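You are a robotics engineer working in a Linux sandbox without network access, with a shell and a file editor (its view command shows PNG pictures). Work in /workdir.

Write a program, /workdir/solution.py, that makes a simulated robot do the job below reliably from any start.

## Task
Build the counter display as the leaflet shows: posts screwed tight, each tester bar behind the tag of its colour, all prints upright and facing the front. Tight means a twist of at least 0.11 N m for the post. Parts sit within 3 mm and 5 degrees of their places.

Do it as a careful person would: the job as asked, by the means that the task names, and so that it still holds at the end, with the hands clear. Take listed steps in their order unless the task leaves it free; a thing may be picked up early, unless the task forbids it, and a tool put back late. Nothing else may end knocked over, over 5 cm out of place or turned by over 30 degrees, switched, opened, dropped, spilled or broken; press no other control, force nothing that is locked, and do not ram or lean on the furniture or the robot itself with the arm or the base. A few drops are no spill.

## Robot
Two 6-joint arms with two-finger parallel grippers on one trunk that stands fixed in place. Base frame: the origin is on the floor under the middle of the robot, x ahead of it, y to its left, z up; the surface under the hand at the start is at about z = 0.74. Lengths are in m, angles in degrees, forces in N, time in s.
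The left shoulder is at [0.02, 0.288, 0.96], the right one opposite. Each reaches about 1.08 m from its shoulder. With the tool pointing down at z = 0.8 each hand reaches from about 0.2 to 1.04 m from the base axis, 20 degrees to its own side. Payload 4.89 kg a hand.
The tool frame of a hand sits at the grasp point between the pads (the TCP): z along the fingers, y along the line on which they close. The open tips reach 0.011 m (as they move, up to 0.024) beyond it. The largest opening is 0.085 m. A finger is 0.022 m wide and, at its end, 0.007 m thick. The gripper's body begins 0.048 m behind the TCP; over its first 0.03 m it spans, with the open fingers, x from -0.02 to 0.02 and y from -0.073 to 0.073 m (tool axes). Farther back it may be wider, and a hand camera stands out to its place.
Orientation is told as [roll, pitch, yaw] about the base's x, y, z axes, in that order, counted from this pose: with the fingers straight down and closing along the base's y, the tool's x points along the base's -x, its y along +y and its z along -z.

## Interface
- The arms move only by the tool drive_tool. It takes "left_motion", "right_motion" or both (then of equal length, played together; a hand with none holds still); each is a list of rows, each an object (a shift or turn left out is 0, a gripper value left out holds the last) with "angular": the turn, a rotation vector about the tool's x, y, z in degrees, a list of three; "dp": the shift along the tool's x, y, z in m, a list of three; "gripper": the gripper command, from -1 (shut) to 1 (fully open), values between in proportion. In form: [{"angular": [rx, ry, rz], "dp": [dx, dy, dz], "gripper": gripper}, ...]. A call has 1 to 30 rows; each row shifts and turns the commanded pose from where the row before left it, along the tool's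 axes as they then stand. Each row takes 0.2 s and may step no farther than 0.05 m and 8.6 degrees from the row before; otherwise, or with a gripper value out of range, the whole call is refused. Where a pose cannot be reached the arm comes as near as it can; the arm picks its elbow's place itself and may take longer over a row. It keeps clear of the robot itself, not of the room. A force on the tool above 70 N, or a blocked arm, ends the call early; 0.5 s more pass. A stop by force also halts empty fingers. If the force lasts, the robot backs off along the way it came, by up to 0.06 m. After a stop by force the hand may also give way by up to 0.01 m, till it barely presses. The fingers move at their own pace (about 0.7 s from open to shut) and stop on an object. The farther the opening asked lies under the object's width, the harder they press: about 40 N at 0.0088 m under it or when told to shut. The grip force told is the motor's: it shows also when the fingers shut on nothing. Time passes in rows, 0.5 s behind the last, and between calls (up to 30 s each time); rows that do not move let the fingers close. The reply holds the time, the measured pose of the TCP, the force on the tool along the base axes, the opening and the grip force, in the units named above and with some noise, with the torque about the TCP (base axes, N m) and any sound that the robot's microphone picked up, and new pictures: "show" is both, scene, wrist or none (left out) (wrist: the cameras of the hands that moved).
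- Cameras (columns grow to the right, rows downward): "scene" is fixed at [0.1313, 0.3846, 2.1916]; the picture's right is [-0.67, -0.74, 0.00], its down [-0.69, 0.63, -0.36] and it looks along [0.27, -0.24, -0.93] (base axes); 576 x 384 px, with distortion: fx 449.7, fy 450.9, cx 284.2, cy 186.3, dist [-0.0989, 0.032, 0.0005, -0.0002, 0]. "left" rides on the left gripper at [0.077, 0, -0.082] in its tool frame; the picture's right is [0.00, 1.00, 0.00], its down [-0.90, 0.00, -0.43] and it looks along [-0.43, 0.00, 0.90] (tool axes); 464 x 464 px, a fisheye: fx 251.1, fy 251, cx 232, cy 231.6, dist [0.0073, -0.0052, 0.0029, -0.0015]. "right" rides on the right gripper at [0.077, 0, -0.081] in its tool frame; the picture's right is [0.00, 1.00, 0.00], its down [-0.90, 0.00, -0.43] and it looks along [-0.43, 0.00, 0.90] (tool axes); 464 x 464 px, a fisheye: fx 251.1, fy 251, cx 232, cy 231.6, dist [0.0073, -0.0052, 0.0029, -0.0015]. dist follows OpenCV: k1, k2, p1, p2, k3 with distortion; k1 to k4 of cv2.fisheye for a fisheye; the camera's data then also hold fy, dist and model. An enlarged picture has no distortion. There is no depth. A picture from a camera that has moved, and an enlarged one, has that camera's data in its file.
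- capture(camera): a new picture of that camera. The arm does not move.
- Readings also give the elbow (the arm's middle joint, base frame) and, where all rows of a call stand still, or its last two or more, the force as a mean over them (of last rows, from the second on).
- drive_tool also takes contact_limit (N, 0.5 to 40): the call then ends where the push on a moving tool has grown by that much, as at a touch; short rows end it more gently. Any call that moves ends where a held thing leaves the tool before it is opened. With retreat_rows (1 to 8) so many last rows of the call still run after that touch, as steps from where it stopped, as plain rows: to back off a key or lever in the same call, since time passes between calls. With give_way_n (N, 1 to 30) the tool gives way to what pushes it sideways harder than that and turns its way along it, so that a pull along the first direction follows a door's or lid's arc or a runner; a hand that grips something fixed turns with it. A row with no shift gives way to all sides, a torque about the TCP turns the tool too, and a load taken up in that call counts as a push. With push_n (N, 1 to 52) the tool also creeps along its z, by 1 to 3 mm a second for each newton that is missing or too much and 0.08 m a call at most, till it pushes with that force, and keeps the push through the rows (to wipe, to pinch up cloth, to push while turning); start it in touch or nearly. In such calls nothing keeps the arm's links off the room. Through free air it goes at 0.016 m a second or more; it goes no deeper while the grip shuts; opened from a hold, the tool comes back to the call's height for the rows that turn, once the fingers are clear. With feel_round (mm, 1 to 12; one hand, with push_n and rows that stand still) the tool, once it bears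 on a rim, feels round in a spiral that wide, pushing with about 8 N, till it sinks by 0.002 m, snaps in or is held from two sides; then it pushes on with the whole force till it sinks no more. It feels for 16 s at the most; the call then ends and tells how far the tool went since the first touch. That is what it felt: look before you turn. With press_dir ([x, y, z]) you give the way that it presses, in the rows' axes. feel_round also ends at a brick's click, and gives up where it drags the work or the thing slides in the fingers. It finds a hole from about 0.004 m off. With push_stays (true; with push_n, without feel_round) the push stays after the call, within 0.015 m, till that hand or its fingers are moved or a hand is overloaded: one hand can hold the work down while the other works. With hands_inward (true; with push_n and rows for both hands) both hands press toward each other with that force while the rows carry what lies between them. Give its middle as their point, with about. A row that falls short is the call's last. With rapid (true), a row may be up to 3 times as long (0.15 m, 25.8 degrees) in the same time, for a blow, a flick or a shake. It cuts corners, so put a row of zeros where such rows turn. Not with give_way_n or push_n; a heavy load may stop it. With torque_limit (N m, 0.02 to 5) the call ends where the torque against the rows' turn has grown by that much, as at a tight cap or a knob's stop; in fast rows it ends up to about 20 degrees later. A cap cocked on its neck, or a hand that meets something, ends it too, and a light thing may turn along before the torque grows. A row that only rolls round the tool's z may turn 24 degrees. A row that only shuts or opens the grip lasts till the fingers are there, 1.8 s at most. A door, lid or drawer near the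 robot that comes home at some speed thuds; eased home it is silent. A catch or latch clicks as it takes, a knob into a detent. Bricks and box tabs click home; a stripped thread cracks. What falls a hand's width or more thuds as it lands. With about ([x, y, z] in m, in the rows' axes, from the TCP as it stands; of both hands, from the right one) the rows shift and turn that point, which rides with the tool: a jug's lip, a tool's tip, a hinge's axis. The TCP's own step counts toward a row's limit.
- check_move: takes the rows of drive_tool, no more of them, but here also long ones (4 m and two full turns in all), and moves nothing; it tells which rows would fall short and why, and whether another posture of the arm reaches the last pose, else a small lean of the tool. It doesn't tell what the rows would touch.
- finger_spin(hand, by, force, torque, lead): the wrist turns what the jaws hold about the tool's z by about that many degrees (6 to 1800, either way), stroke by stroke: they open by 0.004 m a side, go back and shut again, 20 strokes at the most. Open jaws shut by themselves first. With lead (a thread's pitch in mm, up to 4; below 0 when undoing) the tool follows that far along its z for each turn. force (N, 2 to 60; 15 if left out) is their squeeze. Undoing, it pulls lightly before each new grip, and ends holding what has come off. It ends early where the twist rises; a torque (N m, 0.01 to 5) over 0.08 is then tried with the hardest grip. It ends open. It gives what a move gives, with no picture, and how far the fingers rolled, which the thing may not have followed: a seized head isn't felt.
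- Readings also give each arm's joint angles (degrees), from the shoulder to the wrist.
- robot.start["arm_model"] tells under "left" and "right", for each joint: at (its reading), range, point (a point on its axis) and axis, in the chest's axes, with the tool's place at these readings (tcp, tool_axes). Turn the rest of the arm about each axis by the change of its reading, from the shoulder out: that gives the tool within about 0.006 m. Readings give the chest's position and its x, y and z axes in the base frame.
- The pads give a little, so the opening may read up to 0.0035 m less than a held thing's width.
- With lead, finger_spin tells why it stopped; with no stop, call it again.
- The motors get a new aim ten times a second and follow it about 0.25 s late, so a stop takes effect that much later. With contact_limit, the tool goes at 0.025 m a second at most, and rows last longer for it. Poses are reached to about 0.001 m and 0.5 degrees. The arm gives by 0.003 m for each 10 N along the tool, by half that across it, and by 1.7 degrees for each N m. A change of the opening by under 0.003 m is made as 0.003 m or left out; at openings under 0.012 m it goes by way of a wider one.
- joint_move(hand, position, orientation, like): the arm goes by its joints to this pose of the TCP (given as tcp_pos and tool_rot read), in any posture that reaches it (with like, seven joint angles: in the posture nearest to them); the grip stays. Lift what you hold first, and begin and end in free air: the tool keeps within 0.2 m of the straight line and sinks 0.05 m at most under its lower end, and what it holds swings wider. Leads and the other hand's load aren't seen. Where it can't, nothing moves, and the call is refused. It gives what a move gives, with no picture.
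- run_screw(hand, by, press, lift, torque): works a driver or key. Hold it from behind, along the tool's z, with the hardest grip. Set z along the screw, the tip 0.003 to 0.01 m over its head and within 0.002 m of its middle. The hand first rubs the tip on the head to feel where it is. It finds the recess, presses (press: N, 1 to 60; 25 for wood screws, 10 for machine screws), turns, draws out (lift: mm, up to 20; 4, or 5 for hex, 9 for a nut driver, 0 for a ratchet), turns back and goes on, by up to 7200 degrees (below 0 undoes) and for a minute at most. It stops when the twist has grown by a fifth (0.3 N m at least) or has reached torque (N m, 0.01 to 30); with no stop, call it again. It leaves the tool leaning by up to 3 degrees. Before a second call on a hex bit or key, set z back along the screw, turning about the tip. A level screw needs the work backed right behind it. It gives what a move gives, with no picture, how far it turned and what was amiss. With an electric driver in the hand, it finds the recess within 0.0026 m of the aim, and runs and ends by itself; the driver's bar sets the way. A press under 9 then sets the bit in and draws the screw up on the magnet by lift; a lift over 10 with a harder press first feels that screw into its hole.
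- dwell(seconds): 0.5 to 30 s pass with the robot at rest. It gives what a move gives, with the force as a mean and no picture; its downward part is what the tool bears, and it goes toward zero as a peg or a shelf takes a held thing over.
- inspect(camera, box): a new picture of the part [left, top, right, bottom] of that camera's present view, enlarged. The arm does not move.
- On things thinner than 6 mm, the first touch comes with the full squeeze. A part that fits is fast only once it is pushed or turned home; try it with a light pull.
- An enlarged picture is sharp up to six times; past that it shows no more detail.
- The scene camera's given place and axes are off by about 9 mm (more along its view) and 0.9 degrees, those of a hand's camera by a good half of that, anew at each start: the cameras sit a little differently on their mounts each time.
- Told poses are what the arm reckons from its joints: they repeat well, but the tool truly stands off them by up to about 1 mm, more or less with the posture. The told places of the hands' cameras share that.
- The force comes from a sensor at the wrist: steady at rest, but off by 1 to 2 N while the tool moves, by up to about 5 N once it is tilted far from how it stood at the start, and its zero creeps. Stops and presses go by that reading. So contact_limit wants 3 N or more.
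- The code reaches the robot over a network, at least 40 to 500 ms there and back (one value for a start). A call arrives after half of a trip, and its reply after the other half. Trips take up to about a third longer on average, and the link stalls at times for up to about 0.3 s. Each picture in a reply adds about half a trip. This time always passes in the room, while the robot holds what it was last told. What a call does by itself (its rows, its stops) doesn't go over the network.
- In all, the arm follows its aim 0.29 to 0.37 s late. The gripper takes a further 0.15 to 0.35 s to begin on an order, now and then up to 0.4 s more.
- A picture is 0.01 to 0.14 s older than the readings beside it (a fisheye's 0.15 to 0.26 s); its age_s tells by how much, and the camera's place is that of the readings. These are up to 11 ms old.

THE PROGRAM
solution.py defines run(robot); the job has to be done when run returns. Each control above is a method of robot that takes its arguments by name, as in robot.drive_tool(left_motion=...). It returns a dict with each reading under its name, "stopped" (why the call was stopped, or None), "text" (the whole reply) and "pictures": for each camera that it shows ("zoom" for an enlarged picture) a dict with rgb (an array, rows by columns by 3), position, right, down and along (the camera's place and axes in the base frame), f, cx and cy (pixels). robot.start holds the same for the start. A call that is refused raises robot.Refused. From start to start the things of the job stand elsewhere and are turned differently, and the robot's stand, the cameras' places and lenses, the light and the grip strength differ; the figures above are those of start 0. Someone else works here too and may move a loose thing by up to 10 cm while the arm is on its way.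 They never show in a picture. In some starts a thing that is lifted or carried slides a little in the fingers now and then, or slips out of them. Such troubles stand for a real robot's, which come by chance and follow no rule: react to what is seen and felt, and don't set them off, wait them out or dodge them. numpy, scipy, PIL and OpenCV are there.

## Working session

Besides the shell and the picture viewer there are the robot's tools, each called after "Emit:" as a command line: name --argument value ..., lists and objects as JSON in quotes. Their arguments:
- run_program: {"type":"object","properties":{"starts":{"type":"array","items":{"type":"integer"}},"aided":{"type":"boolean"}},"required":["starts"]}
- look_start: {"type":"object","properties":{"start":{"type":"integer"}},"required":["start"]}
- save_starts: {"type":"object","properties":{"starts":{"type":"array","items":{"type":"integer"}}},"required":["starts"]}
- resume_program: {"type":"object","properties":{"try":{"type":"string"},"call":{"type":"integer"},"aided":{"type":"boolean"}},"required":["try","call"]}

Start 0 reads:
clock: 0.0
left_tcp_pos: [0.5447, 0.1321, 1.0368]
left_tool_rot: [0.0, 0.0, 0.0]
left_force: [0.0, 0.0, 0.0]
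left_torque: [0.0, 0.0, 0.0]
left_grip_width: 0.0853
left_finger_force: 0.1
left_joint angles: [16.9, 9.3, 0.0, 95.6, 104.9, 90.0, 16.9]
left_elbow: [0.1239, 0.3929, 1.3791]
right_tcp_pos: [0.5936, -0.3971, 1.0389]
right_tool_rot: [0.0, 0.0, 0.0]
right_force: [0.0, 0.0, 0.0]
right_torque: [0.0, 0.0, 0.0]
right_grip_width: 0.0853
right_finger_force: 0.1
right_joint angles: [-12.1, 5.2, 0.0, 99.9, 105.1, 90.0, -12.1]
right_elbow: [0.099, -0.421, 1.3831]
chest position: [-0.0, 0.0001, 0.96]
chest axes: [[1.0, 0.0, 0.0], [0.0, 1.0, 0.0], [0.0, 0.0, 1.0]]
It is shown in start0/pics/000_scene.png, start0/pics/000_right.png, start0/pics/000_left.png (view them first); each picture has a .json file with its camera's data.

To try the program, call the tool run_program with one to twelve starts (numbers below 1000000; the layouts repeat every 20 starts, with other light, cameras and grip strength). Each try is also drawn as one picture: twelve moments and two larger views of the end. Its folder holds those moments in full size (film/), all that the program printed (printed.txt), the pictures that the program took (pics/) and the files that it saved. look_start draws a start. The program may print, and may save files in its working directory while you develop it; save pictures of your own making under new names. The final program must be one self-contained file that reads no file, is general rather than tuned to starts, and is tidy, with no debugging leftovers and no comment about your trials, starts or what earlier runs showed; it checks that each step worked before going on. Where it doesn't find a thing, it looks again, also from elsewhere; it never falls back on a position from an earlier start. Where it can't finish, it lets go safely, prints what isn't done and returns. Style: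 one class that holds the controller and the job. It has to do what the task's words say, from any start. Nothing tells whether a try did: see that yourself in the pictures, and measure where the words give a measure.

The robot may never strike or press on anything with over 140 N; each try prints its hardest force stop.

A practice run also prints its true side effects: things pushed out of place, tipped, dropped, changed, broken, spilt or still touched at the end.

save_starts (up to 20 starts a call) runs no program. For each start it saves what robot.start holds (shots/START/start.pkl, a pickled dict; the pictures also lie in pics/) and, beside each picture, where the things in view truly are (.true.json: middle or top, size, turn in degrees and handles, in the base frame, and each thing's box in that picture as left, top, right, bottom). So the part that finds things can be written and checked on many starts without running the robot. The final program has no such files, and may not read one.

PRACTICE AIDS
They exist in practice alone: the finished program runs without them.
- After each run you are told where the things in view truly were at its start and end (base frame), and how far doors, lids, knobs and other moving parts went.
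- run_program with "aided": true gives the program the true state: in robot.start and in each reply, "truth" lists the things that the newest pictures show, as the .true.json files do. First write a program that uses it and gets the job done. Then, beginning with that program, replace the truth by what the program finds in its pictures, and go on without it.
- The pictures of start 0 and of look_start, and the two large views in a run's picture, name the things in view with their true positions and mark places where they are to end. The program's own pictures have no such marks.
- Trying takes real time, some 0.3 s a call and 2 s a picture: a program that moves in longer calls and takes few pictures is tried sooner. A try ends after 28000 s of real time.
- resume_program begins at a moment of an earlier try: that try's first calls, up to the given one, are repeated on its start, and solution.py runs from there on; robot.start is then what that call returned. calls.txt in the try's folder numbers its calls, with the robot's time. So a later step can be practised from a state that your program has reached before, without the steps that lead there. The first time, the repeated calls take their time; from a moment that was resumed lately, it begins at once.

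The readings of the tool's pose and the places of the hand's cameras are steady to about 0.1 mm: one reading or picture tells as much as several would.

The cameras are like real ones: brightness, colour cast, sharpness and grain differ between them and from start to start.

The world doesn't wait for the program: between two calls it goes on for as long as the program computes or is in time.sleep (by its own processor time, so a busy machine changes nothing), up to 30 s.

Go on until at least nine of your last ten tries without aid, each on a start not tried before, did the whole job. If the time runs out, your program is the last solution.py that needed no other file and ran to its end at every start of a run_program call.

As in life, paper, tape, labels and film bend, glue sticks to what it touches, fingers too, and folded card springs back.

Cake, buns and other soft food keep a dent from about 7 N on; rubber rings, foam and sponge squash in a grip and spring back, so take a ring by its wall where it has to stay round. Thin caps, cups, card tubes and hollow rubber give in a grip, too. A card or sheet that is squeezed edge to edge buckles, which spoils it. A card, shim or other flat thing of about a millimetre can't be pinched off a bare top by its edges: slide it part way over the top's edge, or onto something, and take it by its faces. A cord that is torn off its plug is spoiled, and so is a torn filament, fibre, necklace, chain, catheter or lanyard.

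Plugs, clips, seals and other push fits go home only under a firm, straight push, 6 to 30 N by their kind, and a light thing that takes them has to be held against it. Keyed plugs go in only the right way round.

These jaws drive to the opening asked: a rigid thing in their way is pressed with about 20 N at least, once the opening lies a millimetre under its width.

```bash
cd /workdir; ls -laR . | head -50; cat start0/pics/*.json; nproc; free -g; python3 -c "import cv2, scipy, numpy; print(cv2.__version__, scipy.__version__, numpy.__version__)"; pip list 2>/dev/null
```

```text
.:
total 16
drwxr-xr-x  4 agent agent 4096 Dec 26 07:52 .
drwxr-xr-x 22 root  root  4096 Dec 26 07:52 ..
drwxr-xr-x  2 agent agent 4096 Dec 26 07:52 pics
drwxr-xr-x  3 agent agent 4096 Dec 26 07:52 start0

./pics:
total 8
drwxr-xr-x 2 agent agent 4096 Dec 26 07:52 .
drwxr-xr-x 4 agent agent 4096 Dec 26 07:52 ..

./start0:
total 12
drwxr-xr-x 3 agent agent 4096 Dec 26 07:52 .
drwxr-xr-x 4 agent agent 4096 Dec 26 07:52 ..
drwxr-xr-x 2 agent agent 4096 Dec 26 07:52 pics

./start0/pics:
total 980
drwxr-xr-x 2 agent agent   4096 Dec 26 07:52 .
drwxr-xr-x 3 agent agent   4096 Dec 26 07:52 ..
-rw-r--r-- 1 agent agent    271 Jan  1  1970 000_left.json
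-rw-r--r-- 1 agent agent 342399 Jan  1  1970 000_left.png
-rw-r--r-- 1 agent agent    273 Jan  1  1970 000_right.json
-rw-r--r-- 1 agent agent 306817 Jan  1  1970 000_right.png
-rw-r--r-- 1 agent agent    277 Jan  1  1970 000_scene.json
-rw-r--r-- 1 agent agent 331708 Jan  1  1970 000_scene.png
{"position": [0.4674, 0.1313, 1.1182], "right": [0.0006, 1.0, 0.0014], "down": [0.9024, -0.0012, 0.4309], "along": [0.4309, 0.001, -0.9024], "f": 251.1, "cx": 232.0, "cy": 231.6, "fy": 251.0, "dist": [0.0073, -0.0052, 0.0029, -0.0015], "model": "fisheye", "age_s": 0.186}{"position": [0.5167, -0.3978, 1.1221], "right": [0.0007, 1.0, 0.0012], "down": [0.9021, -0.0012, 0.4315], "along": [0.4315, 0.0008, -0.9021], "f": 251.1, "cx": 232.0, "cy": 231.6, "fy": 251.0, "dist": [0.0073, -0.0052, 0.0029, -0.0015], "model": "fisheye", "age_s": 0.214}{"position": [0.1313, 0.3846, 2.1916], "right": [-0.6744, -0.7383, 0.0], "down": [-0.6889, 0.6293, -0.3596], "along": [0.2655, -0.2425, -0.9331], "f": 449.7, "cx": 284.2, "cy": 186.3, "fy": 450.9, "dist": [-0.0989, 0.032, 0.0005, -0.0002, 0], "model": "radial", "age_s": 0.062}2
               total        used        free      shared  buff/cache   available
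Mem:               3           0           3           0           0           3
Swap:              0           0           0
4.12.0 1.16.1 2.3.5
```

View /workdir/start0/pics/000_scene.png

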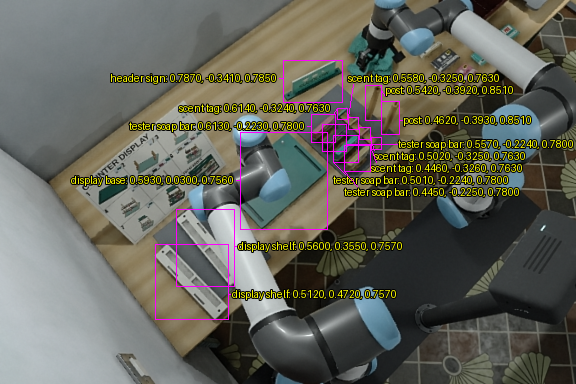

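View /workdir/start0/pics/000_left.png

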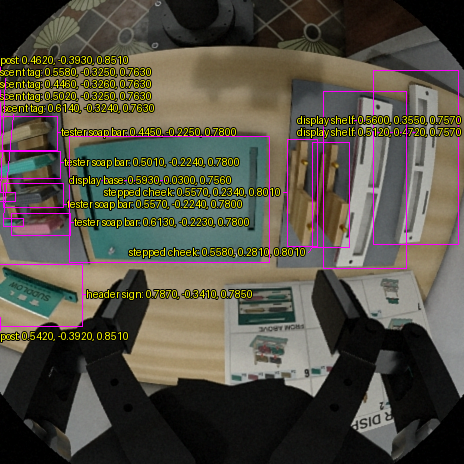

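View /workdir/start0/pics/000_right.png

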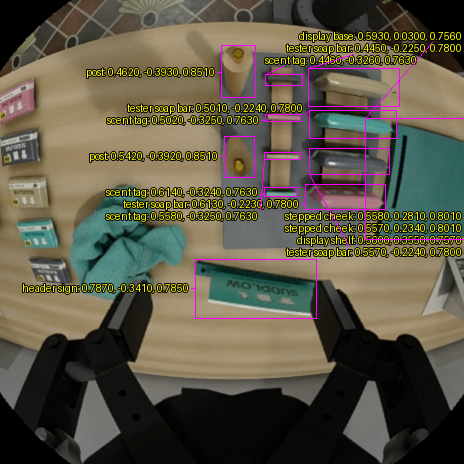

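Emit:
save_starts --starts '[0,1,2,3,4,5,6,7,8,9,10,11,12,13,14,15,16,17,18,19]'

```text
shots/0: start.pkl, pics/000_scene.true.json, pics/000_right.true.json, pics/000_left.true.json
shots/1: start.pkl, pics/000_scene.true.json, pics/000_right.true.json, pics/000_left.true.json
shots/2: start.pkl, pics/000_scene.true.json, pics/000_right.true.json, pics/000_left.true.json
shots/3: start.pkl, pics/000_scene.true.json, pics/000_right.true.json, pics/000_left.true.json
shots/4: start.pkl, pics/000_scene.true.json, pics/000_right.true.json, pics/000_left.true.json
shots/5: start.pkl, pics/000_scene.true.json, pics/000_right.true.json, pics/000_left.true.json
shots/6: start.pkl, pics/000_scene.true.json, pics/000_right.true.json, pics/000_left.true.json
shots/7: start.pkl, pics/000_scene.true.json, pics/000_right.true.json, pics/000_left.true.json
shots/8: start.pkl, pics/000_scene.true.json, pics/000_right.true.json, pics/000_left.true.json
shots/9: start.pkl, pics/000_scene.true.json, pics/000_right.true.json, pics/000_left.true.json
shots/10: start.pkl, pics/000_scene.true.json, pics/000_right.true.json, pics/000_left.true.json
shots/11: start.pkl, pics/000_scene.true.json, pics/000_right.true.json, pics/000_left.true.json
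shots/12: start.pkl, pics/000_scene.true.json, pics/000_right.true.json, pics/000_left.true.json
shots/13: start.pkl, pics/000_scene.true.json, pics/000_right.true.json, pics/000_left.true.json
shots/14: start.pkl, pics/000_scene.true.json, pics/000_right.true.json, pics/000_left.true.json
shots/15: start.pkl, pics/000_scene.true.json, pics/000_right.true.json, pics/000_left.true.json
shots/16: start.pkl, pics/000_scene.true.json, pics/000_right.true.json, pics/000_left.true.json
shots/17: start.pkl, pics/000_scene.true.json, pics/000_right.true.json, pics/000_left.true.json
shots/18: start.pkl, pics/000_scene.true.json, pics/000_right.true.json, pics/000_left.true.json
shots/19: start.pkl, pics/000_scene.true.json, pics/000_right.true.json, pics/000_left.true.json
```

Emit:
look_start --start 1

```text
clock: 0.0
left_tcp_pos: [0.5229, 0.2019, 1.0739]
left_tool_rot: [0.0, 0.0, 0.0]
left_force: [0.0, 0.0, 0.0]
left_torque: [0.0, 0.0, 0.0]
left_grip_width: 0.0851
left_finger_force: 0.0
left_joint angles: [10.1, 1.1, 0.0, 99.0, 100.1, 90.0, 10.1]
left_elbow: [0.0669, 0.4119, 1.385]
right_tcp_pos: [0.5211, -0.2065, 1.0283]
right_tool_rot: [0.0, 0.0, 0.0]
right_force: [0.0, 0.0, 0.0]
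right_torque: [0.0, 0.0, 0.0]
right_grip_width: 0.0851
right_finger_force: 0.0
right_joint angles: [9.6, 2.1, 0.0, 105.0, 107.0, 90.0, 9.6]
right_elbow: [0.0741, -0.411, 1.3848]
chest position: [-0.0001, -0.0, 0.9598]
chest axes: [[1.0, 0.0, 0.0], [0.0, 1.0, 0.0], [0.0, 0.0, 1.0]]
pictures: runs/002_start1/pics/000_scene.png, runs/002_start1/pics/000_right.png, runs/002_start1/pics/000_left.png
```

```bash
cd /workdir; ls -R shots/0 runs; cat shots/0/pics/000_scene.true.json; echo; cat shots/0/pics/000_left.true.json; echo; python3 -c "
import pickle
d=pickle.load(open('shots/0/start.pkl','rb'))
for k,v in d.items():
    if k!='pictures': print(k,v)
for k,v in d['pictures'].items():
    print(k,{a:(b if a!='rgb' else b.shape) for a,b in v.items()})
"
```

```text
runs:
002_start1

runs/002_start1:
pics

runs/002_start1/pics:
000_left.json
000_left.png
000_right.json
000_right.png
000_scene.json
000_scene.png

shots/0:
pics
start.pkl

shots/0/pics:
000_left.json
000_left.png
000_left.true.json
000_right.json
000_right.png
000_right.true.json
000_scene.json
000_scene.png
000_scene.true.json
{"time_s": 0.0, "things": [{"name": "stepped cheek", "centre": [0.558, 0.281, 0.801], "size": [0.01, 0.132, 0.102], "yaw": -91.0, "tilt": 0, "foot_top_z": [0.75, 0.852]}, {"name": "stepped cheek", "centre": [0.557, 0.234, 0.801], "size": [0.01, 0.132, 0.102], "yaw": -91.0, "tilt": 0, "foot_top_z": [0.75, 0.852]}, {"name": "display shelf", "centre": [0.512, 0.472, 0.757], "size": [0.292, 0.056, 0.018], "yaw": -176.0, "tilt": 0, "foot_top_z": [0.748, 0.766], "box": [155, 244, 228, 319]}, {"name": "tester soap bar", "centre": [0.501, -0.224, 0.78], "size": [0.115, 0.061, 0.021], "yaw": -89.0, "tilt": 90, "foot_top_z": [0.75, 0.811], "box": [333, 135, 358, 162]}, {"name": "scent tag", "centre":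 [0.614, -0.324, 0.763], "size": [0.046, 0.006, 0.027], "yaw": -89.0, "tilt": 0, "foot_top_z": [0.75, 0.777], "box": [337, 108, 347, 119]}, {"name": "tester soap bar", "centre": [0.613, -0.223, 0.78], "size": [0.115, 0.061, 0.021], "yaw": -89.0, "tilt": 90, "foot_top_z": [0.75, 0.811], "box": [311, 114, 335, 142]}, {"name": "scent tag", "centre": [0.502, -0.325, 0.763], "size": [0.046, 0.006, 0.027], "yaw": -89.0, "tilt": 0, "foot_top_z": [0.75, 0.777], "box": [359, 127, 370, 139]}, {"name": "display shelf", "centre": [0.56, 0.355, 0.757], "size": [0.292, 0.056, 0.018], "yaw": -1.0, "tilt": 0, "foot_top_z": [0.748, 0.766], "box": [176, 209, 234, 286]}, {"name": "tester soap bar", "centre": [0.557, -0.224, 0.78], "size": [0.115, 0.061, 0.021], "yaw": -89.0, "tilt": 90, "foot_top_z": [0.75, 0.811], "box": [322, 124, 346, 151]}, {"name": "scent tag", "centre": [0.446, -0.326, 0.763], "size": [0.046, 0.006, 0.027], "yaw": -89.0, "tilt": 0, "foot_top_z": [0.75, 0.777], "box": [371, 137, 381, 149]}, {"name": "tester soap bar", "centre": [0.445, -0.225, 0.78], "size": [0.115, 0.061, 0.021], "yaw": -89.0, "tilt": 90, "foot_top_z": [0.75, 0.811], "box": [344, 145, 370, 171]}, {"name": "scent tag", "centre": [0.558, -0.325, 0.763], "size": [0.046, 0.006, 0.027], "yaw": -89.0, "tilt": 0, "foot_top_z": [0.75, 0.777], "box": [348, 117, 358, 129]}, {"name": "header sign", "centre": [0.787, -0.341, 0.785], "size": [0.248, 0.026, 0.091], "yaw": -102.0, "tilt": 0, "foot_top_z": [0.74, 0.831], "box": [283, 60, 342, 102]}, {"name": "post", "centre": [0.462, -0.393, 0.851], "size": [0.022, 0.022, 0.206], "yaw": 91.0, "tilt": 0, "foot_top_z": [0.748, 0.954], "box": [381, 101, 399, 134]}, {"name": "post", "centre": [0.542, -0.392, 0.851], "size": [0.022, 0.022, 0.206], "yaw": 91.0, "tilt": 0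, "foot_top_z": [0.748, 0.954], "box": [365, 85, 381, 120]}, {"name": "display base", "centre": [0.593, 0.03, 0.756], "size": [0.31, 0.208, 0.032], "yaw": -90.0, "tilt": 0, "foot_top_z": [0.74, 0.772], "box": [240, 132, 327, 229]}]}
{"time_s": 0.0, "things": [{"name": "stepped cheek", "centre": [0.558, 0.281, 0.801], "size": [0.01, 0.132, 0.102], "yaw": -91.0, "tilt": 0, "foot_top_z": [0.75, 0.852], "box": [312, 142, 349, 247]}, {"name": "stepped cheek", "centre": [0.557, 0.234, 0.801], "size": [0.01, 0.132, 0.102], "yaw": -91.0, "tilt": 0, "foot_top_z": [0.75, 0.852], "box": [287, 139, 317, 246]}, {"name": "display shelf", "centre": [0.512, 0.472, 0.757], "size": [0.292, 0.056, 0.018], "yaw": -176.0, "tilt": 0, "foot_top_z": [0.748, 0.766], "box": [373, 70, 458, 244]}, {"name": "tester soap bar", "centre": [0.501, -0.224, 0.78], "size": [0.115, 0.061, 0.021], "yaw": -89.0, "tilt": 90, "foot_top_z": [0.75, 0.811], "box": [-5, 151, 60, 178]}, {"name": "scent tag", "centre": [0.614, -0.324, 0.763], "size": [0.046, 0.006, 0.027], "yaw": -89.0, "tilt": 0, "foot_top_z": [0.75, 0.777], "box": [3, 218, 23, 226]}, {"name": "tester soap bar", "centre": [0.613, -0.223, 0.78], "size": [0.115, 0.061, 0.021], "yaw": -89.0, "tilt": 90, "foot_top_z": [0.75, 0.811], "box": [11, 213, 70, 235]}, {"name": "scent tag", "centre": [0.502, -0.325, 0.763], "size": [0.046, 0.006, 0.027], "yaw": -89.0, "tilt": 0, "foot_top_z": [0.75, 0.777], "box": [-10, 169, -1, 175]}, {"name": "display shelf", "centre": [0.56, 0.355, 0.757], "size": [0.292, 0.056, 0.018], "yaw": -1.0, "tilt": 0, "foot_top_z": [0.748, 0.766], "box": [323, 91, 406, 268]}, {"name": "tester soap bar", "centre": [0.557, -0.224, 0.78], "size": [0.115, 0.061, 0.021], "yaw": -89.0, "tilt": 90, "foot_top_z": [0.75, 0.811], "box": [3, 183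, 63, 207]}, {"name": "scent tag", "centre": [0.446, -0.326, 0.763], "size": [0.046, 0.006, 0.027], "yaw": -89.0, "tilt": 0, "foot_top_z": [0.75, 0.777], "box": [-15, 141, -4, 149]}, {"name": "tester soap bar", "centre": [0.445, -0.225, 0.78], "size": [0.115, 0.061, 0.021], "yaw": -89.0, "tilt": 90, "foot_top_z": [0.75, 0.811], "box": [-10, 116, 57, 150]}, {"name": "scent tag", "centre": [0.558, -0.325, 0.763], "size": [0.046, 0.006, 0.027], "yaw": -89.0, "tilt": 0, "foot_top_z": [0.75, 0.777], "box": [-4, 192, 15, 201]}, {"name": "header sign", "centre": [0.787, -0.341, 0.785], "size": [0.248, 0.026, 0.091], "yaw": -102.0, "tilt": 0, "foot_top_z": [0.74, 0.831], "box": [-12, 264, 82, 326]}, {"name": "post", "centre": [0.462, -0.393, 0.851], "size": [0.022, 0.022, 0.206], "yaw": 91.0, "tilt": 0, "foot_top_z": [0.748, 0.954], "box": [-50, 144, -9, 172]}, {"name": "post", "centre": [0.542, -0.392, 0.851], "size": [0.022, 0.022, 0.206], "yaw": 91.0, "tilt": 0, "foot_top_z": [0.748, 0.954], "box": [-53, 183, -4, 219]}, {"name": "display base", "centre": [0.593, 0.03, 0.756], "size": [0.31, 0.208, 0.032], "yaw": -90.0, "tilt": 0, "foot_top_z": [0.74, 0.772], "box": [69, 136, 269, 262]}]}
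stopped None
text clock: 0.0
left_tcp_pos: [0.5447, 0.1321, 1.0368]
left_tool_rot: [0.0, 0.0, 0.0]
left_force: [0.0, 0.0, 0.0]
left_torque: [0.0, 0.0, 0.0]
left_grip_width: 0.0853
left_finger_force: 0.1
left_joint angles: [16.9, 9.3, 0.0, 95.6, 104.9, 90.0, 16.9]
left_elbow: [0.1239, 0.3929, 1.3791]
right_tcp_pos: [0.5936, -0.3971, 1.0389]
right_tool_rot: [0.0, 0.0, 0.0]
right_force: [0.0, 0.0, 0.0]
right_torque: [0.0, 0.0, 0.0]
right_grip_width: 0.0853
right_finger_force: 0.1
right_joint angles: [-12.1, 5.2, 0.0, 99.9, 105.1, 90.0, -12.1]
right_elbow: [0.099, -0.421, 1.3831]
chest position: [-0.0, 0.0001, 0.96]
chest axes: [[1.0, 0.0, 0.0], [0.0, 1.0, 0.0], [0.0, 0.0, 1.0]]
clock 0.0
left_tcp_pos [0.5447, 0.1321, 1.0368]
left_tool_rot [0.0, 0.0, 0.0]
left_force [0.0, 0.0, 0.0]
left_torque [0.0, 0.0, 0.0]
left_grip_width 0.0853
left_finger_force 0.1
left_joint angles [16.9, 9.3, 0.0, 95.6, 104.9, 90.0, 16.9]
left_elbow [0.1239, 0.3929, 1.3791]
right_tcp_pos [0.5936, -0.3971, 1.0389]
right_tool_rot [0.0, 0.0, 0.0]
right_force [0.0, 0.0, 0.0]
right_torque [0.0, 0.0, 0.0]
right_grip_width 0.0853
right_finger_force 0.1
right_joint angles [-12.1, 5.2, 0.0, 99.9, 105.1, 90.0, -12.1]
right_elbow [0.099, -0.421, 1.3831]
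chest position [-0.0, 0.0001, 0.96]
chest axes [[1.0, 0.0, 0.0], [0.0, 1.0, 0.0], [0.0, 0.0, 1.0]]
arm_model {'left': {'at': [16.94, 9.29, 0.0, 95.57, 104.86, 89.98, 16.94], 'range': [[-170.0, 170.0], [-95.0, 112.0], [0.0, 0.0], [2.0, 164.0], [-66.0, 273.0], [-170.0, 170.0], [-175.0, 175.0]], 'point': [[0.06, 0.42, 0.0], [0.0198, 0.288, 0.0], [0.0198, 0.288, 0.0], [0.1236, 0.3933, 0.4194], [0.4861, 0.2829, 0.3189], [0.449, 0.1614, 0.3189], [0.5447, 0.1322, 0.2189]], 'axis': [[0.0, 0.0, -1.0], [0.2914, 0.9566, 0.0], [0.0, 0.0, 0.0], [0.2914, 0.9566, 0.0], [-0.2914, -0.9566, 0.0], [0.9566, -0.2914, 0.0001], [0.0, 0.0003, 1.0]], 'slides': [False, False, False, False, False, False, False], 'tcp': [0.5447, 0.1322, 0.0769], 'tool_axes': [[-1.0, 0.0, 0.0], [0.0, 1.0, -0.0003], [0.0, -0.0003, -1.0]]}, 'right': {'at': [-12.07, 5.17, 0.0, 99.93, 105.14, 90.02, -12.07], 'range': [[-170.0, 170.0], [-95.0, 112.0], [0.0, 0.0], [2.0, 164.0], [-66.0, 273.0], [-170.0, 170.0], [-175.0, 175.0]], 'point': [[0.06, -0.42, 0.0], [0.0889, -0.2851, 0.0], [0.0889, -0.2851, 0.0], [0.0989, -0.4212, 0.4233], [0.469, -0.5003, 0.3211], [0.4956, -0.3761, 0.3211], [0.5934, -0.3971, 0.2212]], 'axis': [[0.0, 0.0, 1.0], [0.2092, 0.9779, 0.0], [0.0, 0.0, 0.0], [0.2092, 0.9779, 0.0], [-0.2092, -0.9779, 0.0], [-0.9779, 0.2092, -0.0007], [0.0006, -0.0005, -1.0]], 'slides': [False, False, False, False, False, False, False], 'tcp': [0.5935, -0.3972, 0.0792], 'tool_axes': [[-1.0, 0.0001, -0.0006], [0.0001, 1.0, -0.0005], [0.0006, -0.0005, -1.0]]}}
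scene {'position': array([0.1313, 0.3846, 2.1916]), 'right': array([-0.6744, -0.7383,  0.    ]), 'down': array([-0.6889,  0.6293, -0.3596]), 'along': array([ 0.2655, -0.2425, -0.9331]), 'f': 449.7, 'cx': 284.2, 'cy': 186.3, 'fy': 450.9, 'dist': array([-0.0989,  0.032 ,  0.0005, -0.0002,  0.    ]), 'model': 'radial', 'age_s': 0.062, 'rgb': (384, 576, 3)}
right {'position': array([ 0.5167, -0.3978,  1.1221]), 'right': array([7.0e-04, 1.0e+00, 1.2e-03]), 'down': array([ 0.9021, -0.0012,  0.4315]), 'along': array([ 4.315e-01,  8.000e-04, -9.021e-01]), 'f': 251.1, 'cx': 232.0, 'cy': 231.6, 'fy': 251.0, 'dist': array([ 0.0073, -0.0052,  0.0029, -0.0015]), 'model': 'fisheye', 'age_s': 0.214, 'rgb': (464, 464, 3)}
left {'position': array([0.4674, 0.1313, 1.1182]), 'right': array([6.0e-04, 1.0e+00, 1.4e-03]), 'down': array([ 0.9024, -0.0012,  0.4309]), 'along': array([ 0.4309,  0.001 , -0.9024]), 'f': 251.1, 'cx': 232.0, 'cy': 231.6, 'fy': 251.0, 'dist': array([ 0.0073, -0.0052,  0.0029, -0.0015]), 'model': 'fisheye', 'age_s': 0.186, 'rgb': (464, 464, 3)}
```

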